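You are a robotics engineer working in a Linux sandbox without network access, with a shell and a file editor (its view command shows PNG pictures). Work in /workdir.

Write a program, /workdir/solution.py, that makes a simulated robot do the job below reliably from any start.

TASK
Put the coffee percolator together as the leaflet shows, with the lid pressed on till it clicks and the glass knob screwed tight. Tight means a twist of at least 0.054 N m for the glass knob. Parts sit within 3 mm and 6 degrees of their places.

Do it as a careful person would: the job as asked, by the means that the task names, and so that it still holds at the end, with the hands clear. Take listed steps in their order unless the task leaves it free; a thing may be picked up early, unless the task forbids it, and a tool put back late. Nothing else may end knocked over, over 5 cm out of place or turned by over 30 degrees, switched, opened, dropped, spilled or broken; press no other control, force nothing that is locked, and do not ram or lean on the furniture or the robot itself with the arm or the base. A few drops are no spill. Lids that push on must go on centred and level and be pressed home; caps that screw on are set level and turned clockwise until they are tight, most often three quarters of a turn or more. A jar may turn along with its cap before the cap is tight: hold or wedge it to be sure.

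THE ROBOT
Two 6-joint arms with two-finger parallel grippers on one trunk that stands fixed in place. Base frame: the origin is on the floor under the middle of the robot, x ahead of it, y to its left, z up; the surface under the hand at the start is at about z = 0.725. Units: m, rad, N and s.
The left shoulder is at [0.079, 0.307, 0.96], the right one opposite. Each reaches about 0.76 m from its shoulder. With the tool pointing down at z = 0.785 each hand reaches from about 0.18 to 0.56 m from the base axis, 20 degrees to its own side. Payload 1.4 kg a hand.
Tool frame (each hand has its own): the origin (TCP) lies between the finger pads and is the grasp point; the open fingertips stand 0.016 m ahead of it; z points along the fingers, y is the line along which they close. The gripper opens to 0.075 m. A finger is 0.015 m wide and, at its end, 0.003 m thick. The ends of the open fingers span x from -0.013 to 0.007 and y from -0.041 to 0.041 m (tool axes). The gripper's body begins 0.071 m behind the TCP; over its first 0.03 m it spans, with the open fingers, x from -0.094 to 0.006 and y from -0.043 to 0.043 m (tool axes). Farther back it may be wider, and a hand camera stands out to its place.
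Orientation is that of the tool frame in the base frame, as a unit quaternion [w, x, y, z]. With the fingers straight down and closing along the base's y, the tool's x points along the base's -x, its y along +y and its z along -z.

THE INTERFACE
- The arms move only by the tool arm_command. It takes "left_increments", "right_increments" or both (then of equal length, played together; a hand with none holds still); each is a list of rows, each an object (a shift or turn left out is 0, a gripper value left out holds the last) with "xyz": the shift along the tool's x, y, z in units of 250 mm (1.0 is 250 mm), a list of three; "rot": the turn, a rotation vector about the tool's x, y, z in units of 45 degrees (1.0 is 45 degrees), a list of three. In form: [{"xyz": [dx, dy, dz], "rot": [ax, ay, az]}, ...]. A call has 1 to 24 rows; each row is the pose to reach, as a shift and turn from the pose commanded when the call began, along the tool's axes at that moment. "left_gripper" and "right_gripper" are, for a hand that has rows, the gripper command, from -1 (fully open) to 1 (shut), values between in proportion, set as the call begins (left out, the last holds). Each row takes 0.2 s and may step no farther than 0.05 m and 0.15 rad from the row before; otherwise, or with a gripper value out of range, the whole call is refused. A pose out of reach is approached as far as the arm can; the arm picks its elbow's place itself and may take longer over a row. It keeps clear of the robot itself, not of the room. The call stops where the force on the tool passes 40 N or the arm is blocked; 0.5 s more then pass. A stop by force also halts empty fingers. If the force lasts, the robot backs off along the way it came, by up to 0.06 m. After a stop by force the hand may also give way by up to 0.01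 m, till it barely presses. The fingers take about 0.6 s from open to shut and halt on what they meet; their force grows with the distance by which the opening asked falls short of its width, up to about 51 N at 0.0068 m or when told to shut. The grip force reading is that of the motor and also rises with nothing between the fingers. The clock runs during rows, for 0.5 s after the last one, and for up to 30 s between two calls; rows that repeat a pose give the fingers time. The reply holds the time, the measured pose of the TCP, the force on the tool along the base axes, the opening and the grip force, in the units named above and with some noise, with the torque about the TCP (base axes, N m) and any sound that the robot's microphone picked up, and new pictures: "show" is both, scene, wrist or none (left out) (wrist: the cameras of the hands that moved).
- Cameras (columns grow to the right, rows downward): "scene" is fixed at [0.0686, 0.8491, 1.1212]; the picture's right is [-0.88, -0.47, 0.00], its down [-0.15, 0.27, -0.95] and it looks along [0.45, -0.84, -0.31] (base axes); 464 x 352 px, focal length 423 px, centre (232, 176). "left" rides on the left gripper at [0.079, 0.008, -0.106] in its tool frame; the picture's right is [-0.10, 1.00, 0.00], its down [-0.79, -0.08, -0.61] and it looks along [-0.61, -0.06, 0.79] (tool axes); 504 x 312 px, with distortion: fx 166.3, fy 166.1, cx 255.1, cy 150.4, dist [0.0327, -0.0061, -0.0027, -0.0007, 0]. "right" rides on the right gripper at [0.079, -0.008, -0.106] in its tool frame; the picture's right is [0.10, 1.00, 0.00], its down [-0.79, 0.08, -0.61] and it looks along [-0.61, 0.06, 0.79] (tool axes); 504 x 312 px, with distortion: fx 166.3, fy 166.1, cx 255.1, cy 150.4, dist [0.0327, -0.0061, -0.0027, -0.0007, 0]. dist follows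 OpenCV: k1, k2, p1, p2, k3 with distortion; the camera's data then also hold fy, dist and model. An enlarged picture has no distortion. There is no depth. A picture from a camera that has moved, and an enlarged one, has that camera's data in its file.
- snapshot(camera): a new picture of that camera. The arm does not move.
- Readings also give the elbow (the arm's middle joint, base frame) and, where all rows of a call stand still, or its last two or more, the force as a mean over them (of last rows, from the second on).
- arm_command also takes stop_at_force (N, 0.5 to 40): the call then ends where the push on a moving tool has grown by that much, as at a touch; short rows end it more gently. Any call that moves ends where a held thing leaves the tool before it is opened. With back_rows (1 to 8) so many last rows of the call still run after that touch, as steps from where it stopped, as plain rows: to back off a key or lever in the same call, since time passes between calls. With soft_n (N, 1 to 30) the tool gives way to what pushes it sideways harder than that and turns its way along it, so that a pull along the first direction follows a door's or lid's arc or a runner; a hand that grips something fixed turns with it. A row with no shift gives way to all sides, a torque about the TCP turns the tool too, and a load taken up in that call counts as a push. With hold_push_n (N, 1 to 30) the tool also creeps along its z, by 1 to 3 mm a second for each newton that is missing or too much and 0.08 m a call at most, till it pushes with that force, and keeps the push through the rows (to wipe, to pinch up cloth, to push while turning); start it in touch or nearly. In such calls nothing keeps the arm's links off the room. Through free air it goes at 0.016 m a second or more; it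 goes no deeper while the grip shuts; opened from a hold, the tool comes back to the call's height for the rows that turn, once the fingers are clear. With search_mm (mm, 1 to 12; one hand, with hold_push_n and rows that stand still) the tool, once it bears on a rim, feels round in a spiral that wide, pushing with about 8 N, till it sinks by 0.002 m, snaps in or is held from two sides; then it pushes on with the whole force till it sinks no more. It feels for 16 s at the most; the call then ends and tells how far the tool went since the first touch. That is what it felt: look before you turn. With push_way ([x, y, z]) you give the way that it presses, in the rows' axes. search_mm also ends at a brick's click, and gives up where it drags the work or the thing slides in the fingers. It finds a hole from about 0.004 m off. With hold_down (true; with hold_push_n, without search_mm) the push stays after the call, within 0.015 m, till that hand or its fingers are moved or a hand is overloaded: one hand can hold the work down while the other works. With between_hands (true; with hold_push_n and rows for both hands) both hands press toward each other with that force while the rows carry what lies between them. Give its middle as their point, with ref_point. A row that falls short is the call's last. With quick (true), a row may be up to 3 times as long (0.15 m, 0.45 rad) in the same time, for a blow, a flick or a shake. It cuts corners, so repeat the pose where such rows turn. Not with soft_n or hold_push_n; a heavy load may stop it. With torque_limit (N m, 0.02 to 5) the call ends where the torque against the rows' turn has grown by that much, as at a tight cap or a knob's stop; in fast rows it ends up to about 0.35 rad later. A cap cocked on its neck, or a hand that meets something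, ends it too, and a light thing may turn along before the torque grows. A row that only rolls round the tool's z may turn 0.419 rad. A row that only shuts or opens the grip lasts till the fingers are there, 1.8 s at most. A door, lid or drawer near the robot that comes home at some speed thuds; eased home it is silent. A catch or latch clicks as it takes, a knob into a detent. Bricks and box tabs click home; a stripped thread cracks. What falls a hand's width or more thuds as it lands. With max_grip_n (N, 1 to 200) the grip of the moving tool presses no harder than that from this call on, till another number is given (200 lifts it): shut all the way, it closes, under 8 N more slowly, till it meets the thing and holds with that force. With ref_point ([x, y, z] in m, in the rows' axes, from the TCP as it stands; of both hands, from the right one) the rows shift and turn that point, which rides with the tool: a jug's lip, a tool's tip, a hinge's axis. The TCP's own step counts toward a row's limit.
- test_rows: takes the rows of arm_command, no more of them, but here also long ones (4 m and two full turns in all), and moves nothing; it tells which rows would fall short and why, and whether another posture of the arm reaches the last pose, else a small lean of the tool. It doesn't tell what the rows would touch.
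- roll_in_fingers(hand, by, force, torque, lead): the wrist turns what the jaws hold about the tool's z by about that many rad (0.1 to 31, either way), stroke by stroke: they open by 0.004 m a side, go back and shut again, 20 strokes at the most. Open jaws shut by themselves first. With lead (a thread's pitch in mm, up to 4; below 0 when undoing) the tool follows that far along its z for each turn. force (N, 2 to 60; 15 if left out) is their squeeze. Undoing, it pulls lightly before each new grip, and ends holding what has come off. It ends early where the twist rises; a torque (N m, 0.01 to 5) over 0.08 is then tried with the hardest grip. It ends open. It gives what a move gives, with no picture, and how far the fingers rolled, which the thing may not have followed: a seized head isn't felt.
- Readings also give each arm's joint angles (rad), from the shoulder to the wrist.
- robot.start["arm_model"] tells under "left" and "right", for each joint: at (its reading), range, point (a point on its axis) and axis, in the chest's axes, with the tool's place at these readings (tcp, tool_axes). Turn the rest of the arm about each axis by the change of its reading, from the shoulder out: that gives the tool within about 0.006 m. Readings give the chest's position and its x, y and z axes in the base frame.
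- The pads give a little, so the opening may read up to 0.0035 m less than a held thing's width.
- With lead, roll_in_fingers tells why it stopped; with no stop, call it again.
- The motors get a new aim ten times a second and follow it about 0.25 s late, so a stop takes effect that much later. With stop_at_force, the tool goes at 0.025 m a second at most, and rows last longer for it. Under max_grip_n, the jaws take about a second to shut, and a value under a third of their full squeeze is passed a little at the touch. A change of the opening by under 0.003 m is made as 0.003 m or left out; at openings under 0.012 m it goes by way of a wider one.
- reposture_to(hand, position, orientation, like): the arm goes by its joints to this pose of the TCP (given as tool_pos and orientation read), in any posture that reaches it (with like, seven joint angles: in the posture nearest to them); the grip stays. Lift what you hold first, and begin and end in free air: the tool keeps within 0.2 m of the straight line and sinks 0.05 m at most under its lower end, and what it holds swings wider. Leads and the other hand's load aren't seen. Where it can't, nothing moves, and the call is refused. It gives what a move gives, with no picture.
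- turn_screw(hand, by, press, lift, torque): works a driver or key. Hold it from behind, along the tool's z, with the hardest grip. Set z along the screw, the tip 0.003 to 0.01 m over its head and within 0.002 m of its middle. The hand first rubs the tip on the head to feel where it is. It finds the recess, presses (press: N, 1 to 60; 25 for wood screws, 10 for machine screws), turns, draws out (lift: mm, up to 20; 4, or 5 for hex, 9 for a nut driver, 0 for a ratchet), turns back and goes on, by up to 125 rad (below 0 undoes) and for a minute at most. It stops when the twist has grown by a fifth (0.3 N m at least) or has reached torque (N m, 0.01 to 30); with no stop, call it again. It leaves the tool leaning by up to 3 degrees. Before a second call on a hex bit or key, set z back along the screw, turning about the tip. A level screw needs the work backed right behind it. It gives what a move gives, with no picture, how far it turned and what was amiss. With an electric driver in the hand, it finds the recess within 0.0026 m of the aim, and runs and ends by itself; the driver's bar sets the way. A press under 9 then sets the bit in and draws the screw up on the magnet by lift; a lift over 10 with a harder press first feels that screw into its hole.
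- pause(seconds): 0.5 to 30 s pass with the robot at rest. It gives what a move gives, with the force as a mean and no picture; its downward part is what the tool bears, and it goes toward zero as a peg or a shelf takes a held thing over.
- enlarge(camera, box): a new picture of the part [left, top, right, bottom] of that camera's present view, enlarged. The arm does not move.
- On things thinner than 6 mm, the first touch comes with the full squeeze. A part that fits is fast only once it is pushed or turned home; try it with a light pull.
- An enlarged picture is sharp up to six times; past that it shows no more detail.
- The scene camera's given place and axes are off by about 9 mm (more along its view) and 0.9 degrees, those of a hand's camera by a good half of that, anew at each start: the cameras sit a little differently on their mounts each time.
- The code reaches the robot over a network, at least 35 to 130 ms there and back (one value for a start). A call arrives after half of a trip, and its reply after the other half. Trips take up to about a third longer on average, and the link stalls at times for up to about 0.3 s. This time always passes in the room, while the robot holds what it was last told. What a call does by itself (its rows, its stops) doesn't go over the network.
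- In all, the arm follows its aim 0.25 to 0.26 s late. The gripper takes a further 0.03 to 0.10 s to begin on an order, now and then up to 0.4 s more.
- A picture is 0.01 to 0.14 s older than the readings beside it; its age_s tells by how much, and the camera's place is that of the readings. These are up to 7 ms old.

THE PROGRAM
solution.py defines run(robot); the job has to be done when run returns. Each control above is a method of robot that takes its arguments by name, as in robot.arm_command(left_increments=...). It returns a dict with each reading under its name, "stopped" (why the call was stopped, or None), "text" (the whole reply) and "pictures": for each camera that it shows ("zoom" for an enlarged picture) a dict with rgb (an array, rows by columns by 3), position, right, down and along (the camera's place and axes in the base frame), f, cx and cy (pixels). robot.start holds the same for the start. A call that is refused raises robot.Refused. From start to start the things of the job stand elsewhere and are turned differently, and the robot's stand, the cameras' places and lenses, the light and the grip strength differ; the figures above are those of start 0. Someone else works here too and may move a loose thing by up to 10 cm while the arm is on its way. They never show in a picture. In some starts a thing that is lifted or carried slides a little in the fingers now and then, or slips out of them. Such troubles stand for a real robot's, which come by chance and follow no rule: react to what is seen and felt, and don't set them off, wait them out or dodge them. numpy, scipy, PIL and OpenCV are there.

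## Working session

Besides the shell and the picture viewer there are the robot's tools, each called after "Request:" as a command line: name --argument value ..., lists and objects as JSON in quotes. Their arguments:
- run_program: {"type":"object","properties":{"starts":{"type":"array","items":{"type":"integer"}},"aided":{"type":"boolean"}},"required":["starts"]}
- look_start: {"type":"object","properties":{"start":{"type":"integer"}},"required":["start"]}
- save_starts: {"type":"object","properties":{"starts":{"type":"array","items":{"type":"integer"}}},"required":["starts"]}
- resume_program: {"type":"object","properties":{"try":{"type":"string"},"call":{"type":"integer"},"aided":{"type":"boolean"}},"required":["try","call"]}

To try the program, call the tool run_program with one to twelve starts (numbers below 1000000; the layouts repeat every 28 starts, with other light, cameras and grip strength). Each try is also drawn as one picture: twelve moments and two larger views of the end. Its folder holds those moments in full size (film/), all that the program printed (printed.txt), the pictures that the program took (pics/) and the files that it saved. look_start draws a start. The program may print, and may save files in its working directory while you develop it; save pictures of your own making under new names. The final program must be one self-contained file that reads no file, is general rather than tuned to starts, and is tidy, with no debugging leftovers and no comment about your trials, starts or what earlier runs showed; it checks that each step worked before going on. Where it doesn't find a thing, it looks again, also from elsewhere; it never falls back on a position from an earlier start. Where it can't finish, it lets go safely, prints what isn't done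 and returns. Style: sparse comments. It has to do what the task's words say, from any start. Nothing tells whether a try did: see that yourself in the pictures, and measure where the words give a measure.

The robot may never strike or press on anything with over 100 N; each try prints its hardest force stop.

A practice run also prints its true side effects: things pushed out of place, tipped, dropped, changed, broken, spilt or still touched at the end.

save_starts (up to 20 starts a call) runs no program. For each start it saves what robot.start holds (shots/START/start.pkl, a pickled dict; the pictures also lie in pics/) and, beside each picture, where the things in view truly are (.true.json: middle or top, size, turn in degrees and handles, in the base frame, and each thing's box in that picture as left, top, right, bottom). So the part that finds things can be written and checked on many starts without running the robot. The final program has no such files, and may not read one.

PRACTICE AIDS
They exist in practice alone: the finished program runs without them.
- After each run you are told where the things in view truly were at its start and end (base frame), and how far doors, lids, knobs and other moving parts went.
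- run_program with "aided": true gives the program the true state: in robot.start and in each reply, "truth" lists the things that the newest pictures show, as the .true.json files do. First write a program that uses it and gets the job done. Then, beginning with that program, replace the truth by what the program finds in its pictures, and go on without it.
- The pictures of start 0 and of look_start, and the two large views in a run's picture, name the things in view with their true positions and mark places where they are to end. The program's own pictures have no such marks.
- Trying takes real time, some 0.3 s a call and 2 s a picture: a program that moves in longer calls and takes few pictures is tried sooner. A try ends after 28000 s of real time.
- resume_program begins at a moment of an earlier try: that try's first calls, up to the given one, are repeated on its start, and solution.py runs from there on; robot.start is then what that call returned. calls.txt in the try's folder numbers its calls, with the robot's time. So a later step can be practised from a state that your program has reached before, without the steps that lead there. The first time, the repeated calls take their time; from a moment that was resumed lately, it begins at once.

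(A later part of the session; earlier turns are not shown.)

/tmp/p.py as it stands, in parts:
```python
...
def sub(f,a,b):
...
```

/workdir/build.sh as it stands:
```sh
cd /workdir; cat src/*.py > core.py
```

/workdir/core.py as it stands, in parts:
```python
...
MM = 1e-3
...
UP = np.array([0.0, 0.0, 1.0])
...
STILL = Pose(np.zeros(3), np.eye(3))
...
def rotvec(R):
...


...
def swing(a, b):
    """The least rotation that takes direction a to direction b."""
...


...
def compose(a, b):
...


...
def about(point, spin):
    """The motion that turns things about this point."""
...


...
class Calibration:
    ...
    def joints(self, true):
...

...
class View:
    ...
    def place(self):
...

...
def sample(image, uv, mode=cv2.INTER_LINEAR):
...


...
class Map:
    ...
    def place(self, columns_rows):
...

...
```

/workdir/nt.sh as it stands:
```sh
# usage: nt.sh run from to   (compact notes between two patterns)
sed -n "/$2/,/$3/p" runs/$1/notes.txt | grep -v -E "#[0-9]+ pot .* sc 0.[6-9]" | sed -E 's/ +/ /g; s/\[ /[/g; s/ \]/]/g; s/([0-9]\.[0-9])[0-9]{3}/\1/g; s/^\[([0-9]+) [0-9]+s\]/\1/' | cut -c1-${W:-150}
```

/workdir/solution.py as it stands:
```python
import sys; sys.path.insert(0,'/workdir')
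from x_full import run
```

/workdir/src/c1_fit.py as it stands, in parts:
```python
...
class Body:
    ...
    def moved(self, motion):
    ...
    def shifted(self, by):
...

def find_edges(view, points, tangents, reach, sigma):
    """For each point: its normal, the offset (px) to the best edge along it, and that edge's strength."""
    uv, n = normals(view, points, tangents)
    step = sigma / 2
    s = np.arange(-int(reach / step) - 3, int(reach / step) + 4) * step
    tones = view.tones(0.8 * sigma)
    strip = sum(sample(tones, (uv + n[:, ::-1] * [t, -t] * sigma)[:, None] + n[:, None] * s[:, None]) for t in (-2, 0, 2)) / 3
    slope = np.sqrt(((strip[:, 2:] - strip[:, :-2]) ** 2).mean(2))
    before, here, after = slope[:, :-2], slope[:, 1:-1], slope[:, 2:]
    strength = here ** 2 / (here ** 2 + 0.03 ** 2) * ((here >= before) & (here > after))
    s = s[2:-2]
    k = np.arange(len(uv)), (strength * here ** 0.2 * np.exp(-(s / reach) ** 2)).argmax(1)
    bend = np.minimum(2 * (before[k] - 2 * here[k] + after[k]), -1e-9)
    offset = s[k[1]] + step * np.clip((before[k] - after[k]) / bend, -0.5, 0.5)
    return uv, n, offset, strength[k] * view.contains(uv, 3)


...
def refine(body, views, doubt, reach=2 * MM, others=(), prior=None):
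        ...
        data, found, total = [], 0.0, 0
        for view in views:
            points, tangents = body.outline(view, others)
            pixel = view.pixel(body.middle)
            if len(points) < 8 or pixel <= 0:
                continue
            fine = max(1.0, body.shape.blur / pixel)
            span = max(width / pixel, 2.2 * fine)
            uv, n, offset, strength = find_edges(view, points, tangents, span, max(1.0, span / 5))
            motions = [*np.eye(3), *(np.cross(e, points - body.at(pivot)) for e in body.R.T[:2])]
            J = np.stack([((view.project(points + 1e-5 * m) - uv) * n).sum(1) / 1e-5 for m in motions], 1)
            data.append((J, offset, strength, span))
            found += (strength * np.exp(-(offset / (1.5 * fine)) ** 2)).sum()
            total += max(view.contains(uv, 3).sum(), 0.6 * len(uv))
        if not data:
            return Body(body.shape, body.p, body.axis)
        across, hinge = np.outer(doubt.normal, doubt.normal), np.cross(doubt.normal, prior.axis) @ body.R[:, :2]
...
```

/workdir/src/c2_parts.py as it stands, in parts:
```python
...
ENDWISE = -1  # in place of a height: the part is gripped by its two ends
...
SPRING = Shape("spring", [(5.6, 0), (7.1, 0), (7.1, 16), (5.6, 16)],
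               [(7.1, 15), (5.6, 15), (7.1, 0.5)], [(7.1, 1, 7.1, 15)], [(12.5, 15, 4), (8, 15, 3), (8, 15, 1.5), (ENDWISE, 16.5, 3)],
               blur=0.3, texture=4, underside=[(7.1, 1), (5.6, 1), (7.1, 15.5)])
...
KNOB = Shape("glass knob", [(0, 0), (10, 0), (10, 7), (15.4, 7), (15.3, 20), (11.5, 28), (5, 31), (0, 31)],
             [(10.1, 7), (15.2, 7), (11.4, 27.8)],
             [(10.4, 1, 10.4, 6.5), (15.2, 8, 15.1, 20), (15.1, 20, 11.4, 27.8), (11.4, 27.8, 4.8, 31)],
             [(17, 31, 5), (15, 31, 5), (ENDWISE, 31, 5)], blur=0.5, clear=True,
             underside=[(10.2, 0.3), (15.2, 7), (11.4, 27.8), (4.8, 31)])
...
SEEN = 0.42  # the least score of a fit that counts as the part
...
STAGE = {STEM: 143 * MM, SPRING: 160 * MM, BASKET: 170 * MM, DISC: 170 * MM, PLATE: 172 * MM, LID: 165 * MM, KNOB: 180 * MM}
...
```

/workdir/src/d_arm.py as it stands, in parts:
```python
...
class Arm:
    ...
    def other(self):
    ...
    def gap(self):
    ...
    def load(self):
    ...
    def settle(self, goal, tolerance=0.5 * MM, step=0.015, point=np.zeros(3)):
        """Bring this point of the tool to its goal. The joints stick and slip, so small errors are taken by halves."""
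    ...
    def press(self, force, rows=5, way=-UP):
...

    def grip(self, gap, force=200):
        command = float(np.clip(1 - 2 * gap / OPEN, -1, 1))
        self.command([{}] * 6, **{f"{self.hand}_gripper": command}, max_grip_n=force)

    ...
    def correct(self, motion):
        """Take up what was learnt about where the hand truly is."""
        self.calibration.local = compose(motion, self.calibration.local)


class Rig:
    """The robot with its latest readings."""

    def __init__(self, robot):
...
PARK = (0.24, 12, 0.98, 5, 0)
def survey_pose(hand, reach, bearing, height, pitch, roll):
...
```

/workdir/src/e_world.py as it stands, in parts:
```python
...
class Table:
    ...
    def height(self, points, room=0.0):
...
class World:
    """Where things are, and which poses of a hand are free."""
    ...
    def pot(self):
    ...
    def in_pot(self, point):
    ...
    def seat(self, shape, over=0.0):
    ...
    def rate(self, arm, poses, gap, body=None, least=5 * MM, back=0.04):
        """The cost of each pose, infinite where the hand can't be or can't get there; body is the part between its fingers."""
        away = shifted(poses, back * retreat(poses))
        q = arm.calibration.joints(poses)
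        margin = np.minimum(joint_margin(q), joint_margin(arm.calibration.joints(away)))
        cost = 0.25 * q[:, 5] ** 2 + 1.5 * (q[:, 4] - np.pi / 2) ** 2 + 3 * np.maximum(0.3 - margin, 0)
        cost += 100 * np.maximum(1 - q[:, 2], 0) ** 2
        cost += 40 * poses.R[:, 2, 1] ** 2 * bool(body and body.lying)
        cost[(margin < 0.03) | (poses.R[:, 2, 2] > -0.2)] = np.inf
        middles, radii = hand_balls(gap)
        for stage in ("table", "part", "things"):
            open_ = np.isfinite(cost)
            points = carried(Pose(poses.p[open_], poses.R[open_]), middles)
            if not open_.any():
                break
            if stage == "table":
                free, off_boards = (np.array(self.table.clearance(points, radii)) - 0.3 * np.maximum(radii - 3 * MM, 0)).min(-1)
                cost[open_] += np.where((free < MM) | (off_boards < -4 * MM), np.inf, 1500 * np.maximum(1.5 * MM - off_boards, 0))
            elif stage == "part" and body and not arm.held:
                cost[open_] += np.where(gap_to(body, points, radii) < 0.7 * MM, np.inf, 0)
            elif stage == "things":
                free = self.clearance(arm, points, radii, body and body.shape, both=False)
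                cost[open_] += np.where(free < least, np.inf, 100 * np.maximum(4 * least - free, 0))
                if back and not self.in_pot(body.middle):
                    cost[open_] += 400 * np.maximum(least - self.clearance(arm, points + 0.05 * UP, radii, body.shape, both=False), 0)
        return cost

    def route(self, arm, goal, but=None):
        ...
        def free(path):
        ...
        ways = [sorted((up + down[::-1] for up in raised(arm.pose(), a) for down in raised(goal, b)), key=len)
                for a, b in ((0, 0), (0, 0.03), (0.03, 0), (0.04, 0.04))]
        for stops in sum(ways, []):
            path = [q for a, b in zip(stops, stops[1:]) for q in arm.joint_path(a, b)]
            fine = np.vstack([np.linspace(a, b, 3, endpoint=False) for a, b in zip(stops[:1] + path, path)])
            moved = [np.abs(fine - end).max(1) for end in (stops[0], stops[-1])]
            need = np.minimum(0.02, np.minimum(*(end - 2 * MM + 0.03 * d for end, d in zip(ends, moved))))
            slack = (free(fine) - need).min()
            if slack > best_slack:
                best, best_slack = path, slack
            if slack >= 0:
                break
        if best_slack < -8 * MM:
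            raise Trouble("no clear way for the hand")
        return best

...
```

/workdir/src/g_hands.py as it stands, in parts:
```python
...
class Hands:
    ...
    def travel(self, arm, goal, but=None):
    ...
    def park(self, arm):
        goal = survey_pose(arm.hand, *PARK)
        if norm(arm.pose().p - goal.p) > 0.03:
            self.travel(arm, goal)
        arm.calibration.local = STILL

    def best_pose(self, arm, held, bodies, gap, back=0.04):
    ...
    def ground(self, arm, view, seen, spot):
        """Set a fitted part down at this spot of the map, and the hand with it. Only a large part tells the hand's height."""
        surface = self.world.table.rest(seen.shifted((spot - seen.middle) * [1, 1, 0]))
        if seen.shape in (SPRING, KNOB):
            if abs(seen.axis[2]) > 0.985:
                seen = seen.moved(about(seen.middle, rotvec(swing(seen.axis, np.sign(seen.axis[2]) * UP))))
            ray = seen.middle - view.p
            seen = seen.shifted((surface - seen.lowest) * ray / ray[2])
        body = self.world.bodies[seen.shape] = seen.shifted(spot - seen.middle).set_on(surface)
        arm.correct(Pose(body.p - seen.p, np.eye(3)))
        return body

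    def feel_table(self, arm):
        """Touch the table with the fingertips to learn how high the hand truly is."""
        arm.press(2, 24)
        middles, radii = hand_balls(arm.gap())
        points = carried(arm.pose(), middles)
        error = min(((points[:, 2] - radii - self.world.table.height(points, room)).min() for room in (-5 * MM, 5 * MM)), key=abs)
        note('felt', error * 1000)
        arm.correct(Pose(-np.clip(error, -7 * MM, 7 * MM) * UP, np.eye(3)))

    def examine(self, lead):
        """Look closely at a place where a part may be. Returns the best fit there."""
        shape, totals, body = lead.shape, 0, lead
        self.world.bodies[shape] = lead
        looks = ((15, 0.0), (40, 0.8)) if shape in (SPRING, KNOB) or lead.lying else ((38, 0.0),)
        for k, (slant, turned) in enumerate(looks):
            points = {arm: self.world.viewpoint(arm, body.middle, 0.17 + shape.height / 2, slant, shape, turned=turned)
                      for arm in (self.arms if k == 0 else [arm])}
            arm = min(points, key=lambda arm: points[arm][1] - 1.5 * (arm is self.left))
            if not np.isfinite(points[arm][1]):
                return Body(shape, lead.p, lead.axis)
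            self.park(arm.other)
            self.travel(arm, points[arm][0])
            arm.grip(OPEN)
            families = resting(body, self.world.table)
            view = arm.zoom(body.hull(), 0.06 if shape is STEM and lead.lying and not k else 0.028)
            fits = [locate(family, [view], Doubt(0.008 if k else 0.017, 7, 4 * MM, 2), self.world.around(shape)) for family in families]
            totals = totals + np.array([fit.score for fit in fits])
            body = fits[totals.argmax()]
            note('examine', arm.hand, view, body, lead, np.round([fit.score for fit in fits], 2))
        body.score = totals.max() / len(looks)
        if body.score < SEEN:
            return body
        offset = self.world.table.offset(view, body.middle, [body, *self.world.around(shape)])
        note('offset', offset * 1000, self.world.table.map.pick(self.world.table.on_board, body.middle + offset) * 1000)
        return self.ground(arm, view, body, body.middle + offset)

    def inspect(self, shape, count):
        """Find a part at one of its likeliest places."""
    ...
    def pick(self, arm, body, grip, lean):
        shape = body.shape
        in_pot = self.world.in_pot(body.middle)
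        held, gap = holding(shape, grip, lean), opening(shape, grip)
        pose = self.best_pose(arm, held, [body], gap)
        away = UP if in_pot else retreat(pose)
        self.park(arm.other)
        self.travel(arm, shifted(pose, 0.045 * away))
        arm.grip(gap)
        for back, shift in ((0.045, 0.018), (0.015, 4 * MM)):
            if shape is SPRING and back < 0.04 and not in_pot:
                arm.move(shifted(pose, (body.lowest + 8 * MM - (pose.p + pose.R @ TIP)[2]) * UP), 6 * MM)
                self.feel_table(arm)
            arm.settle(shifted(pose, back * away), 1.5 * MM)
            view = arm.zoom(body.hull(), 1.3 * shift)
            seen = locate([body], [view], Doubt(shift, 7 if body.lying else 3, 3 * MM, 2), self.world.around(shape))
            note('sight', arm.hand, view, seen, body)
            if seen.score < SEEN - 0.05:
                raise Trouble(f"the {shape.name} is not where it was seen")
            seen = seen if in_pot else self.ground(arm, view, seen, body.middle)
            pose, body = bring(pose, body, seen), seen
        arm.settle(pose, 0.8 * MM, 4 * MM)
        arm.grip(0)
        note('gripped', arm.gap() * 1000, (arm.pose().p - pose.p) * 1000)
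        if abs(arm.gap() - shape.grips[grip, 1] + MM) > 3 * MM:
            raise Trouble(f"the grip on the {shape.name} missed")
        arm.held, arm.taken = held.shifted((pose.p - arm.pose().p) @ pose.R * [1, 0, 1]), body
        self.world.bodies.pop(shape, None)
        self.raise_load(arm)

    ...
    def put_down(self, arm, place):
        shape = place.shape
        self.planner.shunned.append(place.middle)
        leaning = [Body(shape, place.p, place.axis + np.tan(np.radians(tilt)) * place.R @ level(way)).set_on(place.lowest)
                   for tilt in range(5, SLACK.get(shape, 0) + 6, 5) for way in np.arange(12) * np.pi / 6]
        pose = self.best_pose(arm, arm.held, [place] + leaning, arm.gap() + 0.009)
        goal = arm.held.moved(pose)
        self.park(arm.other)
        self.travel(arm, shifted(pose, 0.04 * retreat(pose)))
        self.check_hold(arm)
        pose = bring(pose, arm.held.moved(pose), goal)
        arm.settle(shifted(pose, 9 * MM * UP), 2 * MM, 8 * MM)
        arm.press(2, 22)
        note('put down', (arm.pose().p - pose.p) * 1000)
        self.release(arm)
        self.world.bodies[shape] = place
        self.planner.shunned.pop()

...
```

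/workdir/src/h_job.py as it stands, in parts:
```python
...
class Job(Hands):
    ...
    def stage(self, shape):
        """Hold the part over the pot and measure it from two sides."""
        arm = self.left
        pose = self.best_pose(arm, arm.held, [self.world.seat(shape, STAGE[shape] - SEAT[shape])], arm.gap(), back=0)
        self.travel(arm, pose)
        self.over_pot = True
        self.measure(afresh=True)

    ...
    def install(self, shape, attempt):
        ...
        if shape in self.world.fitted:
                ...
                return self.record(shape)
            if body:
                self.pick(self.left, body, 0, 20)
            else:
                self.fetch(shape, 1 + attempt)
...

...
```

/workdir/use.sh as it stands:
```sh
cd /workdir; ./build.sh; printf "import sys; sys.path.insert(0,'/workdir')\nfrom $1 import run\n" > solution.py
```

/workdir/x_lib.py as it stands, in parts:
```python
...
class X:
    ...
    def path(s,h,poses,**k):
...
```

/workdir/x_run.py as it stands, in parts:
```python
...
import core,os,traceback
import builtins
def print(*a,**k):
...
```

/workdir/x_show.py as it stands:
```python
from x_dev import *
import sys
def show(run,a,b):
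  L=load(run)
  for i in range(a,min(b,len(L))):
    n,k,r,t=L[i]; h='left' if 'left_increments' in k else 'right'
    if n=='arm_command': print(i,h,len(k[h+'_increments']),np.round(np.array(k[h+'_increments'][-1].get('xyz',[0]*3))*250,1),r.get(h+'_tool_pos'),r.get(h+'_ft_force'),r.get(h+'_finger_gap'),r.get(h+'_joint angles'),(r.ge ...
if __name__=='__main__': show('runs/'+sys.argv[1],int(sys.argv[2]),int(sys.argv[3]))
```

```bash
cd /workdir && cat > /tmp/e4.py <<'E'
import sys; sys.path.insert(0,'/tmp')
from p import sub
f='src/c1_fit.py'
sub(f,'''def find_edges(view, points, tangents, reach, sigma):
    """For each point: its normal, the offset (px) to the best edge along it, and that edge's strength."""''','''def find_edges(view, points, tangents, reach, sigma, faint=False):
    """For each point: its normal, the offset (px) to the best edge along it, and that edge's strength.
    Faint edges count too if asked for, but then only where they run the right way."""''')
sub(f,'''    strip = sum(sample(tones, (uv + n[:, ::-1] * [t, -t] * sigma)[:, None] + n[:, None] * s[:, None]) for t in (-2, 0, 2)) / 3
''','''    strips = [sample(tones, (uv + n[:, ::-1] * [t, -t] * sigma)[:, None] + n[:, None] * s[:, None]) for t in (-2, 0, 2)]
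    strip, skew = sum(strips) / 3, ((strips[2] - strips[0])[:, 2:-2] ** 2).mean(2)
''')
sub(f,"here ** 2 / (here ** 2 + 0.03 ** 2) *","here ** 2 / (here ** 2 + (0.5 * skew + 0.013 ** 2 if faint else 0.03 ** 2)) *")
sub(f,"span, max(1.0, span / 5))","span, max(1.0, span / 5), body.shape.clear)")
f='src/e_world.py'
sub(f,'''        cost += 40 * poses.R[:, 2, 1] ** 2 * bool(body and body.lying)
''','''        if body:
            cost += 40 * poses.R[:, 2, 1] ** 2 * body.lying + 8 * np.maximum(poses.R[:, 2, 2] + 0.85, 0)
''')
f='src/d_arm.py'
sub(f,'''    def grip(self''','''    def touch_down(self):
        """Sink gently until something bears the hand."""
        for rows in (20, 12, 12):
            before = self.pose().p[2]
            self.press(2, rows)
            if before - self.pose().p[2] < 0.55 * MM * rows:
                return

    def grip(self''')
sub(f,'''        self.calibration.local = compose(motion, self.calibration.local)
''','''        self.calibration.local = compose(motion, self.calibration.local)

    def move_on(self):
        """Drop the corrections that held only at the last place of work."""
        self.calibration.local = STILL
''')
f='src/g_hands.py'
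sub(f,'''            self.travel(arm, goal)
        arm.calibration.local = STILL
''','''            self.travel(arm, goal)
        arm.move_on()
''')
sub(f,'''        """Set a fitted part down at this spot of the map, and the hand with it. Only a large part tells the hand's height."""''',
'''        """Set a fitted part down at this spot of the map, and the hand with it. The smaller the part, the less
        its distance is to be trusted: what it lacks in height is shared between that and the hand's height."""''')
sub(f,'''        if seen.shape in (SPRING, KNOB):
            if abs(seen.axis[2]) > 0.985:
                seen = seen.moved(about(seen.middle, rotvec(swing(seen.axis, np.sign(seen.axis[2]) * UP))))
            ray = seen.middle - view.p
            seen = seen.shifted((surface - seen.lowest) * ray / ray[2])
''','''        if seen.shape in (SPRING, KNOB):
            if abs(seen.axis[2]) > 0.985:
                seen = seen.moved(about(seen.middle, rotvec(swing(seen.axis, np.sign(seen.axis[2]) * UP))))
            doubt = (seen.middle - view.p) * 0.3 * MM / seen.shape.radius
            seen = seen.shifted((surface - seen.lowest) * doubt * doubt[2] / (doubt[2] ** 2 + (3 * MM) ** 2))
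''')
sub(f,"        arm.press(2, 24)\n        middles","        arm.touch_down()\n        middles")
sub(f,'''        shape, totals, body = lead.shape, 0, lead
        self.world.bodies[shape] = lead
''','''        shape, body, sights = lead.shape, lead, []
        self.world.bodies[shape] = lead
        for arm in self.arms:
            arm.move_on()
''')
sub(f,'''            totals = totals + np.array([fit.score for fit in fits])
            body = fits[totals.argmax()]
''','''            sights.append((view, fits))
            scores = np.mean([[fit.score for fit in fits] for _, fits in sights], 0)
            view, body = max(((view, fits[scores.argmax()]) for view, fits in sights), key=lambda sight: sight[1].score)
''')
sub(f,"        body.score = totals.max() / len(looks)\n","        body.score = scores.max()\n")
sub(f,"7 if body.lying else 3, 3 * MM, 2)","7 if 20 < body.tilt < 170 else 3, 2 * MM + shift / 4, 2)")
sub(f,'''        self.planner.shunned.append(place.middle)
''','''        self.planner.shunned.append(place.middle)
        arm.move_on()
''')
sub(f,'''        arm.settle(shifted(pose, 9 * MM * UP), 2 * MM, 8 * MM)
        arm.press(2, 22)
''','''        arm.settle(shifted(pose, 11 * MM * UP), 2 * MM, 8 * MM)
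        arm.touch_down()
''')
f='src/h_job.py'
sub(f,'''        arm = self.left
        pose = self.best_pose(arm, arm.held, [self.world.seat(shape, STAGE''','''        arm = self.left
        if not self.world.in_pot(arm.load().middle):
            arm.move_on()
        pose = self.best_pose(arm, arm.held, [self.world.seat(shape, STAGE''')
sub(f,'''        if body.score < SEEN:
            return None
''','''        if body.score < SEEN + 0.1:
            return None
''')
sub('src/i_run.py',"arm.press(2, 24)","arm.touch_down()")
sub('src/c2_parts.py',"[(17, 31, 5), (15, 31, 5), (ENDWISE","[(16, 31, 6), (15, 31, 5), (ENDWISE")
E
python3 /tmp/e4.py; ./build.sh; export OMP_NUM_THREADS=1; grep -h -E "felt|put down" runs/02[34]*/notes.txt | sed -E 's/^\[[0-9]+ [0-9]+s\] //; s/ +/ /g; s/([0-9]\.[0-9])[0-9]*/\1/g' | sort | tr '\n' ';'
cat > x_r2.py <<'E'
from x_run import *
P=builtins.print
J,_=pickle.load(open('/workdir/runs/024_start3/ck_T301.pkl','rb')); JOB[0]=J; W=J.world; a=J.right
P(a.pose().p,a.calibration.joints(a.pose()).round(2),a.other.pose().p,W.pot.p,a.gap(),[(s.name,b.p.round(3)) for s,b in W.bodies.items()])
import inspect,textwrap
src=textwrap.dedent(inspect.getsource(World.route)).replace("        if slack > best_slack:","        if slack > best_slack: builtins.print(len(stops),round(slack*1000,1),np.argmin(free(fine)-need),len(fine),ends)\n        if slack > best_slack:")
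ns=dict(vars(core)); ns['builtins']=builtins; exec(src,ns)
try: ns['route'](W,a,survey_pose('right',*PARK))
except Trouble as e: P(e)
E
timeout 300 python3 x_r2.py; python3 x_show.py 024_start3 296 303 | cut -c1-200
```

```text
felt -0.6;felt -1.9;felt -2.4;felt -2.8;felt -3.7;felt -7.5;felt -8.3;felt 0.2;felt 0.7;felt 0.8;felt 0.8;felt 1.9;put down [ 0.1 0.8 11.7];put down [ 0.4 -0.2 0.1];put down [ 0.5 -0.2 5.2 ];put down [ 0.6 0.8 -4.0];put down [ 0.7 -1.5 8.5];put down [ 0.9 0.8 -0.4];put down [ 1.1 1.8 -0.6];put down [ 1.4 3.5 -1.5 ];put down [ 1.8 3.6 -2.3];put down [ 2.0 1.9 11.8];put down [ 2.1 -2.2 3.2];put down [ 2.2 -1.9 10.2];put down [ 2.2 -2.2 2.2];put down [ 2.2 -4.4 -6.8];put down [ 3.5 -0.6 0.8];put down [ 6.0 0.6 -1.1];put down [ 6.8 -2.1 1.4];put down [ 6.8 6.5 -2.0];put down [-0.1 0.5 -0.8];put down [-0.2 0.9 1.7];put down [-0.5 0.6 0.8];put down [-0.6 -1.3 8.4];put down [-1.1 -0.9 1.7];put down [-1.4 -0.1 3.0 ];put down [-2.8 1.2 4.1];put down [0.7 0.2 2.2];put down [1.6 2.3 2.1];[0.3571 0.2741 0.7943] [ 1.14  1.09  1.12 -0.04  1.34  0.27] [0.2979 0.3535 0.976 ] [0.3184 0.0809 0.725 ] 0.0233 [('pot', array([0.318, 0.081, 0.725])), ('pump stem', array([0.318, 0.08 , 0.729])), ('lid', array([ 0.426, -0.1  ,  0.733])), ('filter disc', array([ 0.332, -0.274,  0.725])), ('spreader plate', array([0.356, 0.456, 0.725])), ('glass knob', array([ 0.238, -0.004,  0.725])), ('spring', array([0.318, 0.081, 0.79 ])), ('basket', array([0.368, 0.288, 0.733]))]
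2 -38.3 14 93 [0.0136 0.0602]
3 -38.1 14 96 [0.0136 0.0602]
4 -13.2 18 102 [0.0136 0.0602]
5 -11.5 18 108 [0.0136 0.0602]
6 -9.5 18 114 [0.0136 0.0602]
no clear way for the hand
297 right 5 [14.3 -2.1 28.6] [0.3677, 0.2999, 0.8008] [-2.2, -3.7, 0.3] 0.0144 [1.133, 1.18, 0.0, 1.004, -0.019, 1.791, 0.271]  
298 right 1 [ 3.3 -1.2  0.9] [0.3676, 0.2997, 0.7977] [0.1, -0.8, 0.2] 0.0144 [1.133, 1.185, 0.0, 1.004, -0.024, 1.791, 0.271]  
299 right 22 [0 0 0] [0.3696, 0.3023, 0.7864] [-0.6, 1.0, 5.7] 0.0144 [1.133, 1.22, 0.0, 0.99, -0.058, 1.791, 0.271]  
300 right 6 [0 0 0] [0.3704, 0.3038, 0.7873] [-1.6, -2.2, 3.5] 0.0233 [1.133, 1.223, 0.0, 0.983, -0.061, 1.794, 0.271]  
301 right 5 [-22.1   2.9 -32.7] [0.3588, 0.2895, 0.8153] [3.0, 4.2, -1.0] 0.0233 [1.14, 1.091, 0.0, 1.117, -0.038, 1.794, 0.272]  
302 left 6 [0 0 0] [0.3082, 0.3606, 0.9801] [-0.1, 0.1, -0.4] 0.0751 [-0.222, -0.012, 0.0, 1.824, 1.204, 1.592, -0.021]  
```

```bash
cd /workdir && grep -H -B2 -A1 -E "put down .* (1[01]|8)\.[0-9]* *\]" runs/02[34]*/notes.txt | sed -E 's/runs.//; s/.notes.txt//; s/ +/ /g' | cut -c1-150
```

```text
023_start1-[59 294s] #7 held left stem sc 0.96 d [ 0.3 -1.8 0.4] da 1.2 tilt 97.5
023_start1-[61 310s] press 2 None [0.3849 0.2515 0.7734] [-0.7, 0.9, 3.9] None
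023_start1:[61 310s] put down [ 0.7103 -1.5312 8.5699]
023_start1-[66 330s] #8 examine left stem sc 0.76 d [ 3.9 -0.6 -0.7] da 1.3 tilt 99.4 [0.36 0.76]
--
023_start1-[87 411s] #13 held left stem sc 0.78 d [-0. 0. -0.1] da 0.1 tilt 0.1
023_start1-[94 435s] press 2 None [ 0.3785 -0.058 0.8618] [-0.5, 1.4, 7.0] None
023_start1:[94 435s] put down [ 2.2874 -1.9863 10.2916]
023_start1-[99 450s] #14 examine left stem sc 0.94 d [ 6.2 -2. 8.5] da 1.0 tilt 1.0 [0.94 0.56]
--
023_start12-[57 258s] #7 held left stem sc 0.77 d [ 0.2 -0.1 0. ] da 0.1 tilt 98.3
023_start12-[60 278s] press 2 None [0.3519 0.3494 0.7703] [0.4, -1.0, 4.9] None
023_start12:[60 278s] put down [ 0.13 0.8472 11.7179]
023_start12-[65 297s] #8 examine left stem sc 0.85 d [ 3.2 -2.3 2.5] da 0.6 tilt 98.8 [0.18 0.85]
--
023_start4-[60 295s] #7 held left stem sc 0.87 d [ 0. -0.1 -0. ] da 0.0 tilt 98.1
023_start4-[62 308s] press 2 None [0.3638 0.2078 0.7665] [-0.4, -1.5, 2.6] None
023_start4:[62 308s] put down [ 2.0565 1.957 11.8324]
023_start4-[67 329s] #8 examine left stem sc 0.80 d [-6.3 2.2 6.6] da 2.9 tilt 97.6 [0.23 0.8 ]
--
024_start11-[216 574s] #39 held right spring sc 0.87 d [-0. 0.3 -0.1] da 0.2 tilt 10.3
024_start11-[218 582s] press 2 None [ 0.3643 -0.1245 0.7607] [-2.2, 2.4, 4.9] None
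024_start11:[218 582s] put down [-0.605 -1.3009 8.4141]
024_start11-[223 591s] #40 examine right spring sc 0.66 d [-0.5 -0.6 -3.2] da 1.4 tilt 1.4 [0.66 0.49]
```

```bash
cd /workdir && sed -i 's/shifted(pose, 11 \* MM \* UP)/shifted(pose, 13 * MM * UP)/; s/np.clip(error, -7 \* MM, 7 \* MM)/np.clip(error, -9 * MM, 9 * MM)/' src/g_hands.py && sed "s/odd=\[.*/odd=['knob']/" x_part.py > x_knob.py && ./use.sh x_knob
```

```text
(no output)
```

Request:
run_program --starts '[2,11,0,3,28,31]' --aided true

```text
start 2: the program ran to its end; ended at 119 s after 57 calls; force stops 0; side effects: perc knob is still touched; picture: runs/025_start2/film.png
truly, at the start (base frame, m): percolator pot middle [0.541, 0.194, 0.792], turned -77.0 degrees; pump stem middle [0.507, 0.42, 0.804], turned 99.0 degrees; basket spring middle [0.294, 0.012, 0.733], turned 47.0 degrees; grounds basket middle [0.263, 0.347, 0.753], turned -177.0 degrees; filter disc middle [0.453, -0.15, 0.738], turned -55.0 degrees; spreader plate middle [0.346, 0.504, 0.742], turned 106.0 degrees; percolator lid middle [0.43, 0.002, 0.749], turned 88.0 degrees; glass knob middle [0.312, -0.134, 0.748], turned 151.0 degrees; teal prep board middle [0.444, -0.083, 0.729], turned -70.0 degrees; blue prep board middle [0.396, 0.431, 0.729], turned -87.0 degrees; yellow beaker middle [0.535, -0.35, 0.769], turned -90.0 degrees
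truly, at the end (base frame, m): percolator pot middle [0.541, 0.194, 0.792], turned -77.0 degrees; pump stem middle [0.507, 0.42, 0.804], turned 99.0 degrees; basket spring middle [0.294, 0.012, 0.733], turned 47.0 degrees; grounds basket middle [0.263, 0.347, 0.753], turned -177.0 degrees; filter disc middle [0.453, -0.15, 0.738], turned -55.0 degrees; spreader plate middle [0.346, 0.504, 0.742], turned 106.0 degrees; percolator lid middle [0.43, 0.002, 0.749], turned 88.0 degrees; glass knob middle [0.309, -0.129, 0.785], turned 151.0 degrees; teal prep board middle [0.444, -0.083, 0.729], turned -70.0 degrees; yellow beaker middle [0.535, -0.35, 0.769], turned -90.0 degrees; yellow beaker lid middle [0.525, -0.455, 0.735], turned -90.0 degrees; green beaker middle [0.63, -0.305, 0.769], turned -90.0 degrees; green beaker lid middle [0.525, -0.55, 0.735], turned -90.0 degrees
done knob
calls 57 troubles 0

start 11: the program ran to its end; ended at 166 s after 81 calls; force stops 0; side effects: perc knob is still touched; picture: runs/025_start11/film.png
truly, at the start (base frame, m): percolator pot middle [0.515, 0.112, 0.792], turned 113.0 degrees; pump stem middle [0.661, 0.299, 0.804], turned 56.0 degrees; basket spring middle [0.637, -0.049, 0.732], turned -179.0 degrees; grounds basket middle [0.524, 0.456, 0.753], turned 105.0 degrees; filter disc middle [0.558, -0.25, 0.738], turned -143.0 degrees; spreader plate middle [0.658, 0.418, 0.742], turned -59.0 degrees; percolator lid middle [0.529, -0.13, 0.749], turned 49.0 degrees; glass knob middle [0.373, -0.248, 0.748], turned -90.0 degrees; blue prep board middle [0.555, 0.367, 0.729], turned -93.0 degrees
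truly, at the end (base frame, m): percolator pot middle [0.515, 0.112, 0.792], turned 113.0 degrees; pump stem middle [0.661, 0.299, 0.804], turned 56.0 degrees; basket spring middle [0.637, -0.049, 0.732], turned -179.0 degrees; grounds basket middle [0.524, 0.456, 0.753], turned 105.0 degrees; filter disc middle [0.558, -0.25, 0.738], turned -143.0 degrees; spreader plate middle [0.658, 0.418, 0.742], turned -59.0 degrees; percolator lid middle [0.529, -0.13, 0.749], turned 49.0 degrees; glass knob middle [0.385, -0.072, 0.779], turned -60.0 degrees; teal prep board middle [0.51, -0.197, 0.729], turned -82.0 degrees; yellow beaker middle [0.635, -0.4, 0.769], turned -90.0 degrees; yellow beaker lid middle [0.625, -0.505, 0.735], turned -90.0 degrees
done knob
calls 81 troubles 0

start 0: the program ran to its end; ended at 362 s after 161 calls; force stops 0; side effects: perc knob is still touched; picture: runs/025_start0/film.png
truly, at the start (base frame, m): percolator pot middle [0.386, 0.041, 0.792], turned -59.0 degrees; pump stem middle [0.524, 0.245, 0.804], turned -127.0 degrees; basket spring middle [0.374, -0.177, 0.741], turned 126.0 degrees; grounds basket middle [0.39, 0.214, 0.753], turned -170.0 degrees; filter disc middle [0.32, -0.242, 0.738], turned -110.0 degrees; spreader plate middle [0.443, 0.411, 0.742], turned 158.0 degrees; percolator lid middle [0.518, -0.178, 0.749], turned 102.0 degrees; glass knob middle [0.452, -0.366, 0.74], turned -108.0 degrees; blue prep board middle [0.438, 0.32, 0.729], turned -83.0 degrees; teal prep board middle [0.433, -0.205, 0.729], turned -92.0 degrees; yellow beaker middle [0.535, -0.45, 0.769], turned -90.0 degrees
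truly, at the end (base frame, m): percolator pot middle [0.387, 0.043, 0.792], turned -58.0 degrees; pump stem middle [0.524, 0.245, 0.804], turned -127.0 degrees; basket spring middle [0.374, -0.177, 0.741], turned 126.0 degrees; grounds basket middle [0.39, 0.214, 0.753], turned -170.0 degrees; filter disc middle [0.32, -0.242, 0.738], turned -110.0 degrees; spreader plate middle [0.443, 0.411, 0.742], turned 158.0 degrees; percolator lid middle [0.518, -0.178, 0.749], turned 102.0 degrees; glass knob middle [0.352, -0.056, 0.777], turned 154.0 degrees; teal prep board middle [0.433, -0.205, 0.729], turned -92.0 degrees; yellow beaker middle [0.535, -0.45, 0.769], turned -90.0 degrees; yellow beaker lid middle [0.525, -0.555, 0.735], turned -90.0 degrees; blue prep board middle [0.438, 0.32, 0.729], turned -83.0 degrees; green beaker middle [0.63, -0.405, 0.769], turned -90.0 degrees; green beaker lid middle [0.525, -0.65, 0.735], turned -90.0 degrees
done knob
calls 161 troubles 1

start 3: the program ran to its end; ended at 250 s after 109 calls; force stops 0; side effects: perc knob is still touched; picture: runs/025_start3/film.png
truly, at the start (base frame, m): percolator pot middle [0.325, 0.09, 0.792], turned 173.0 degrees; pump stem middle [0.484, 0.31, 0.804], turned -48.0 degrees; basket spring middle [0.228, -0.253, 0.741], turned -34.0 degrees; grounds basket middle [0.244, 0.314, 0.753], turned 23.0 degrees; filter disc middle [0.35, -0.276, 0.737], turned -172.0 degrees; spreader plate middle [0.37, 0.469, 0.74], turned 142.0 degrees; percolator lid middle [0.446, -0.101, 0.749], turned -117.0 degrees; glass knob middle [0.267, -0.006, 0.74], turned -30.0 degrees; blue prep board middle [0.361, 0.347, 0.729], turned -82.0 degrees; teal prep board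 middle [0.347, -0.16, 0.729], turned -85.0 degrees; yellow beaker middle [0.485, -0.4, 0.769], turned -90.0 degrees; green beaker middle [0.58, -0.355, 0.769], turned -90.0 degrees; yellow beaker lid middle [0.475, -0.505, 0.735], turned -90.0 degrees
truly, at the end (base frame, m): percolator pot middle [0.325, 0.09, 0.792], turned 173.0 degrees; pump stem middle [0.484, 0.31, 0.804], turned -48.0 degrees; basket spring middle [0.228, -0.253, 0.741], turned -34.0 degrees; grounds basket middle [0.244, 0.314, 0.753], turned 23.0 degrees; filter disc middle [0.35, -0.276, 0.737], turned -172.0 degrees; spreader plate middle [0.37, 0.469, 0.74], turned 142.0 degrees; percolator lid middle [0.446, -0.101, 0.749], turned -117.0 degrees; glass knob middle [0.471, 0.159, 0.778], turned 143.0 degrees; blue prep board middle [0.361, 0.347, 0.729], turned -82.0 degrees; yellow beaker middle [0.485, -0.4, 0.769], turned -90.0 degrees; percolator leaflet middle [0.714, -0.019, 0.858], turned -91.0 degrees; teal prep board middle [0.347, -0.16, 0.729], turned -85.0 degrees; yellow beaker lid middle [0.475, -0.505, 0.735], turned -90.0 degrees; green beaker middle [0.58, -0.355, 0.769], turned -90.0 degrees; green beaker lid middle [0.475, -0.6, 0.735], turned -90.0 degrees; purple beaker middle [0.675, -0.4, 0.769], turned -90.0 degrees
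done knob
calls 109 troubles 0

start 28: the program ran to its end; ended at 243 s after 111 calls; force stops 0; side effects: perc knob is still touched; picture: runs/025_start28/film.png
truly, at the start (base frame, m): percolator pot middle [0.386, 0.041, 0.792], turned -59.0 degrees; pump stem middle [0.524, 0.245, 0.804], turned -127.0 degrees; basket spring middle [0.374, -0.177, 0.741], turned 126.0 degrees; grounds basket middle [0.39, 0.214, 0.753], turned -170.0 degrees; filter disc middle [0.32, -0.242, 0.738], turned -110.0 degrees; spreader plate middle [0.443, 0.411, 0.742], turned 158.0 degrees; percolator lid middle [0.518, -0.178, 0.749], turned 102.0 degrees; glass knob middle [0.452, -0.366, 0.74], turned -108.0 degrees; blue prep board middle [0.438, 0.32, 0.729], turned -83.0 degrees; teal prep board middle [0.433, -0.205, 0.729], turned -92.0 degrees; yellow beaker middle [0.535, -0.45, 0.769], turned -90.0 degrees; green beaker middle [0.63, -0.405, 0.769], turned -90.0 degrees
truly, at the end (base frame, m): percolator pot middle [0.386, 0.041, 0.792], turned -59.0 degrees; pump stem middle [0.524, 0.245, 0.804], turned -127.0 degrees; basket spring middle [0.374, -0.177, 0.741], turned 126.0 degrees; grounds basket middle [0.39, 0.214, 0.753], turned -170.0 degrees; filter disc middle [0.32, -0.242, 0.738], turned -110.0 degrees; spreader plate middle [0.443, 0.411, 0.742], turned 158.0 degrees; percolator lid middle [0.518, -0.178, 0.749], turned 102.0 degrees; glass knob middle [0.534, 0.054, 0.779], turned 5.0 degrees; percolator leaflet middle [0.79, 0.134, 0.858], turned -107.0 degrees; blue prep board middle [0.438, 0.32, 0.729], turned -83.0 degrees; teal prep board middle [0.433, -0.205, 0.729], turned -92.0 degrees; yellow beaker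 middle [0.535, -0.45, 0.769], turned -90.0 degrees; yellow beaker lid middle [0.525, -0.555, 0.735], turned -90.0 degrees; green beaker middle [0.63, -0.405, 0.769], turned -90.0 degrees; green beaker lid middle [0.525, -0.65, 0.735], turned -90.0 degrees
done knob
calls 111 troubles 0

start 31: the program ran to its end; ended at 248 s after 104 calls; force stops 0; side effects: perc knob is still touched; picture: runs/025_start31/film.png
truly, at the start (base frame, m): percolator pot middle [0.325, 0.09, 0.792], turned 173.0 degrees; pump stem middle [0.484, 0.31, 0.804], turned -48.0 degrees; basket spring middle [0.228, -0.253, 0.741], turned -34.0 degrees; grounds basket middle [0.244, 0.314, 0.753], turned 23.0 degrees; filter disc middle [0.35, -0.276, 0.737], turned -172.0 degrees; spreader plate middle [0.37, 0.469, 0.74], turned 142.0 degrees; percolator lid middle [0.446, -0.101, 0.749], turned -117.0 degrees; glass knob middle [0.267, -0.006, 0.74], turned -30.0 degrees; blue prep board middle [0.361, 0.347, 0.729], turned -82.0 degrees; teal prep board middle [0.347, -0.16, 0.729], turned -85.0 degrees; yellow beaker middle [0.485, -0.4, 0.769], turned -90.0 degrees; green beaker middle [0.58, -0.355, 0.769], turned -90.0 degrees; yellow beaker lid middle [0.475, -0.505, 0.735], turned -90.0 degrees
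truly, at the end (base frame, m): percolator pot middle [0.325, 0.09, 0.792], turned 173.0 degrees; pump stem middle [0.484, 0.31, 0.804], turned -48.0 degrees; basket spring middle [0.228, -0.253, 0.741], turned -34.0 degrees; grounds basket middle [0.244, 0.314, 0.753], turned 23.0 degrees; filter disc middle [0.35, -0.276, 0.737], turned -172.0 degrees; spreader plate middle [0.37, 0.469, 0.74], turned 142.0 degrees; percolator lid middle [0.446, -0.101, 0.749], turned -117.0 degrees; glass knob middle [0.474, 0.155, 0.777], turned 143.0 degrees; blue prep board middle [0.361, 0.347, 0.729], turned -82.0 degrees; yellow beaker middle [0.485, -0.4, 0.769], turned -90.0 degrees; percolator leaflet middle [0.714, -0.019, 0.858], turned -91.0 degrees; teal prep board middle [0.347, -0.16, 0.729], turned -85.0 degrees; yellow beaker lid middle [0.475, -0.505, 0.735], turned -90.0 degrees; green beaker middle [0.58, -0.355, 0.769], turned -90.0 degrees; green beaker lid middle [0.475, -0.6, 0.735], turned -90.0 degrees; purple beaker middle [0.675, -0.4, 0.769], turned -90.0 degrees
done knob
calls 104 troubles 0
```

```bash
cd /workdir; W=130 ./nt.sh 025_start0 "===== knob" "XXXX" | grep -v press | head -48; for s in 3 28; do W=130 ./nt.sh 025_start$s "===== knob" "XXXX" | grep -E "sight|plan|gripped|held|put d"; done
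```

```text
38 ===== knob
42 #2 examine right knob sc 0.66 d [-3. 2.9 0.1] da 175.6 tilt 175.6 [0.53 0.35 0.33 0.32 0.64 0.66]
45 #3 examine right knob sc 0.66 d [-3. 2.9 0.1] da 175.6 tilt 175.6 [0.27 0.36 0.36 0.32 0.35 0.56]
45 offset [0. 0. 0.] -52.0
45 plan right 0 -130 (array([0.512, -0.047, 0.74]), array([0., 1., 0.]))
48 #4 sight right knob sc 0.61 d [-1.3 -1.6 0.8] da 0.5 tilt 179.5
51 #5 sight right knob sc 0.70 d [-0.6 -0.1 -0.2] da 0.2 tilt 179.8
55 gripped 30.4 [0.6 -0.0 -0.0]
57 #6 held right knob sc 0.57 d [0.4 0.4 -0.6] da 0.2 tilt 179.9
60 #7 held right knob sc 0.73 d [0.1 -0.2 -0.6] da 0.1 tilt 100.1
62 put down [0.6 1.3 3.0]
67 #8 examine right knob sc 0.61 d [1. -6.1 2.9] da 1.1 tilt 89.2 [0.29 0.37 0.61 0.35 0.36 0.32]
70 #9 examine right knob sc 0.61 d [3.1 -6.7 3.1] da 0.7 tilt 89.3 [0.28 0.43 0.61 0.39 0.4 0.3]
70 offset [0. 0. 0.] -66.0
70 plan left 0 -40 (array([0.352, -0.064, 0.725]), array([0., 0., 1.]))
75 #10 sight left knob sc 0.25 d [27.3 -2.7 9.9] da 1.8 tilt 89.7
75 TROUBLE the glass knob is not where it was seen
105 #11 stock pot [0.375 0.042] basket [0.384 0.21] lid [0.506 -0.182] disc [0.306 -0.244] plate [0.444 0.4] stem [0.522 0.235] kn
109 #12 examine right knob sc 0.23 d [8.2 2. -1.5] da 50.7 tilt 50.7 [0.2 0.23 0.15 0.22 0.21 0.17]
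112 #13 examine right knob sc 0.32 d [0. 1.8 2.4] da 49.9 tilt 49.9 [0.25 0.32 0.3 0.32 0.26 0.22]
115 #14 examine right knob sc 0.62 d [-6.4 0.1 2.6] da 89.2 tilt 89.2 [0.28 0.37 0.62 0.38 0.4 0.32]
118 #15 examine right knob sc 0.64 d [-7.1 0.9 3.] da 89.4 tilt 89.4 [0.29 0.43 0.64 0.39 0.39 0.31]
118 offset [0. 0. 0.] -70.0
118 plan left 0 -40 (array([0.352, -0.064, 0.725]), array([0., 0., 1.]))
123 #16 sight left knob sc 0.54 d [5.7 2.4 -9.7] da 1.4 tilt 90.1
126 #17 sight left knob sc 0.55 d [0.8 -2.3 -1.3] da 1.0 tilt 90.6
129 gripped 30.4 [-0.8 -0.9 -0.2]
131 #18 held left knob sc 0.55 d [0.3 -0. -0.5] da 0.1 tilt 90.4
134 #19 held left knob sc 0.63 d [0.3 -0. -0.2] da 0.1 tilt 10.3
137 put down [2.8 1.8 -2.9]
142 #20 examine left knob sc 0.59 d [1.8 3.7 -1.1] da 1.7 tilt 1.7 [0.59 0.34 0.38 0.32 0.51 0.49]
146 #21 examine left knob sc 0.69 d [-0. -0.4 -5.2] da 2.1 tilt 2.1 [0.69 0.36 0.42 0.46 0.41 0.45]
146 offset [4. 0. 0.] -35.595
146 plan left 0 30 None
151 #22 sight left knob sc 0.74 d [0.5 1.4 -1.7] da 1.8 tilt 1.8
154 #23 sight left knob sc 0.77 d [0.5 1.3 -1.5] da 1.7 tilt 1.7
159 gripped 30.7 [0.0 0.969 -1.3]
161 #24 held left knob sc 0.68 d [0.1 0.8 0.1] da 0.5 tilt 1.7
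 TRUTH knob [-33. -102.] [36. 68.] tilt 1 yaw 154.0 pot [0.387, 0.043, 0.792] -58.0 0
46 plan right 0 145 (array([0.408, 0.003, 0.74]), array([0.5 , 0.87, 0.]))
51 #4 sight right knob sc 0.62 d [-4.9 -6.9 -0.3] da 1.7 tilt 178.3
53 #5 sight right knob sc 0.63 d [-1. -1.1 -0.4] da 0.7 tilt 179.3
58 gripped 30.3 [-0.0 0.8 0.6]
60 #6 held right knob sc 0.71 d [-0.3 -0.4 -0.] da 0.0 tilt 179.8
63 #7 held right knob sc 0.63 d [0.1 0.2 -0.1] da 0.0 tilt 100.4
66 put down [5.4 4.8 -5.598]
75 plan left 0 50 (array([0.448, 0.16 , 0.725]), array([0., 0., 1.]))
79 #10 sight left knob sc 0.57 d [2.3 -2.6 0.6] da 0.3 tilt 89.8
82 #11 sight left knob sc 0.60 d [0.5 -1.6 -0.4] da 1.0 tilt 90.8
84 gripped 30.3 [0.7 -0.7 0.6]
86 #12 held left knob sc 0.59 d [0.1 -1. -0.4] da 0.0 tilt 90.5
89 #13 held left knob sc 0.73 d [0.2 0.1 -0.1] da 0.0 tilt 5.0
92 put down [12.2 -2.8 -6.4]
100 plan left 0 20 None
103 #16 sight left knob sc 0.68 d [1.2 -0.3 -2.7] da 1.0 tilt 1.0
105 #17 sight left knob sc 0.69 d [0.6 1.5 -1.5] da 1.0 tilt 1.0
107 gripped 30.7 [-0.3 0.1 -1.072]
109 #18 held left knob sc 0.72 d [0.4 0. -0.1] da 0.3 tilt 0.5
45 plan right 0 -130 (array([0.512, -0.047, 0.74]), array([0., 1., 0.]))
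48 #4 sight right knob sc 0.44 d [-2.1 -5.7 1.4] da 1.8 tilt 178.2
50 #5 sight right knob sc 0.55 d [-0. 1.4 -1.6] da 0.9 tilt 179.1
52 gripped 30.4 [0.3 -0.0 -0.7]
54 #6 held right knob sc 0.67 d [1.1 1.6 -0.5] da 1.2 tilt 178.8
57 #7 held right knob sc 0.71 d [-0. -0. -0.1] da 0.0 tilt 100.1
60 put down [0.738 4.7 -0.7]
68 plan left 0 -40 (array([0.528, 0.032, 0.725]), array([0., 0., 1.]))
73 #10 sight left knob sc 0.50 d [11.6 -9.3 -6.5] da 3.6 tilt 90.1
75 #11 sight left knob sc 0.46 d [0.8 -0.9 -1.2] da 0.9 tilt 90.6
81 gripped 30.4 [0.8 -0.7 1.7]
83 #12 held left knob sc 0.51 d [0.3 0.2 -0.] da 0.0 tilt 90.3
86 #13 held left knob sc 0.67 d [-0.2 0.8 -0.1] da 0.1 tilt 9.8
89 put down [-0.3 -2.9 -2.6]
97 plan left 0 20 None
100 #16 sight left knob sc 0.64 d [2.3 1.4 -2.7] da 1.1 tilt 1.1
102 #17 sight left knob sc 0.69 d [1.3 -0.1 -2.3] da 1.3 tilt 1.3
109 gripped 30.7 [0.0 -0.4 0.0]
111 #18 held left knob sc 0.68 d [0.8 0.1 0.2] da 0.3 tilt 0.3
```

```bash
cd /workdir && export OMP_NUM_THREADS=1; o=runs/025_start0/ov; python3 mont.py /tmp/m.png 3 0.9 $o/010* $o/016* $o/017* $o/011* runs/025_start28/ov/010* runs/025_start28/ov/011*; python3 - <<'E'
from x_run import *
L=load('runs/025_start0'); last=None
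for i,(n,k,r,_) in enumerate(L):
    for t in r.get('truth') or []:
        if t['name']=='percolator pot' and t['centre']!=last: last=t['centre']; builtins.print(i,n,last,t['yaw'])
E
python3 x_show.py 025_start0 70 78 | cut -c1-170;  python3 x_show.py 025_start0 118 133 | cut -c1-170
```

```text
0 start [0.386, 0.041, 0.792] -59.0
152 arm_command [0.387, 0.041, 0.792] -59.0
157 arm_command [0.387, 0.042, 0.792] -58.0
158 arm_command [0.387, 0.043, 0.792] -58.0
71 right 18 [ 251.8 -176.4 -292. ] [0.3108, -0.3485, 0.9806] [2.0, -1.4, -0.4] 0.0751 [-0.192, -0.03, 0.0, 1.838, 1.189, 1.567, -0.01]  
72 left 19 [-112.1 -399.   200.2] [0.5138, -0.0034, 0.8001] [-2.0, 0.4, 0.5] 0.0748 [0.424, 0.951, 0.0, 1.297, 0.428, 0.805, -0.925]  
73 left 6 [0 0 0] [0.5143, -0.0032, 0.7998] [-2.4, 1.1, 1.0] 0.0447 [0.422, 0.955, 0.0, 1.286, 0.438, 0.805, -0.934]  
74 left 1 [-2.9  3.7  2.5] [0.517, -0.0074, 0.7997] [-3.0, 1.2, 0.7] 0.0447 [0.426, 0.97, 0.0, 1.262, 0.438, 0.798, -0.923]  
76 left 6 [0 0 0] [0.5168, -0.0079, 0.8001] [0.4, 0.2, -1.3] 0.0536 [0.428, 0.97, 0.0, 1.262, 0.438, 0.799, -0.923]  
77 left 5 [-20.3  -1.  -34.2] [0.5153, 0.0048, 0.837] [1.9, -0.2, -0.7] 0.0536 [0.407, 0.887, 0.0, 1.26, 0.541, 0.792, -0.948]  
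119 right 18 [ 254.1 -176.  -292.5] [0.3049, -0.351, 0.9832] [1.0, -0.6, 1.4] 0.0751 [-0.204, -0.045, 0.0, 1.841, 1.204, 1.566, -0.021]  
120 left 19 [-111.8 -398.   199.8] [0.513, -0.0021, 0.8009] [-5.9, 0.6, 0.8] 0.0748 [0.422, 0.949, 0.0, 1.295, 0.435, 0.805, -0.929]  
121 left 6 [0 0 0] [0.5137, -0.0034, 0.8017] [-1.5, 0.3, -0.8] 0.0447 [0.424, 0.949, 0.0, 1.292, 0.436, 0.803, -0.93]  
122 left 1 [0.2 3.  2.1] [0.5164, -0.0053, 0.7985] [-6.0, 2.5, 2.0] 0.0447 [0.424, 0.969, 0.0, 1.271, 0.436, 0.803, -0.93]  
124 left 3 [20.8  6.5 28.5] [0.523, -0.0116, 0.7636] [-2.4, 0.8, 0.4] 0.0447 [0.428, 1.075, 0.0, 1.215, 0.386, 0.791, -0.932]  
125 left 1 [-1.  -0.1  0.7] [0.5228, -0.0135, 0.7636] [-3.0, 1.3, 0.5] 0.0447 [0.429, 1.079, 0.0, 1.21, 0.384, 0.785, -0.935]  
127 left 5 [ 7.   0.2 14.9] [0.5224, -0.0216, 0.7486] [3.5, -1.3, -0.4] 0.0447 [0.44, 1.131, 0.0, 1.176, 0.363, 0.777, -0.937]  
128 left 1 [ 0.3  0.2 -0.5] [0.5226, -0.0212, 0.7483] [-1.0, 0.0, -0.5] 0.0447 [0.44, 1.131, 0.0, 1.175, 0.365, 0.777, -0.937]  
129 left 6 [0 0 0] [0.522, -0.0216, 0.7485] [2.0, 0.0, 0.8] 0.0304 [0.44, 1.129, 0.0, 1.18, 0.36, 0.773, -0.935]  
130 left 6 [-21.3  -1.1 -33.8] [0.5228, -0.0075, 0.7843] [3.5, -1.6, -3.1] 0.0304 [0.415, 1.037, 0.0, 1.203, 0.456, 0.77, -0.963]  
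132 left 24 [-126.8 -217.9 -111.1] [0.3064, 0.0022, 0.9562] [-2.0, 5.8, -1.5] 0.0304 [1.141, 0.63, 0.0, 1.225, 1.445, 1.969, -1.066]  
```

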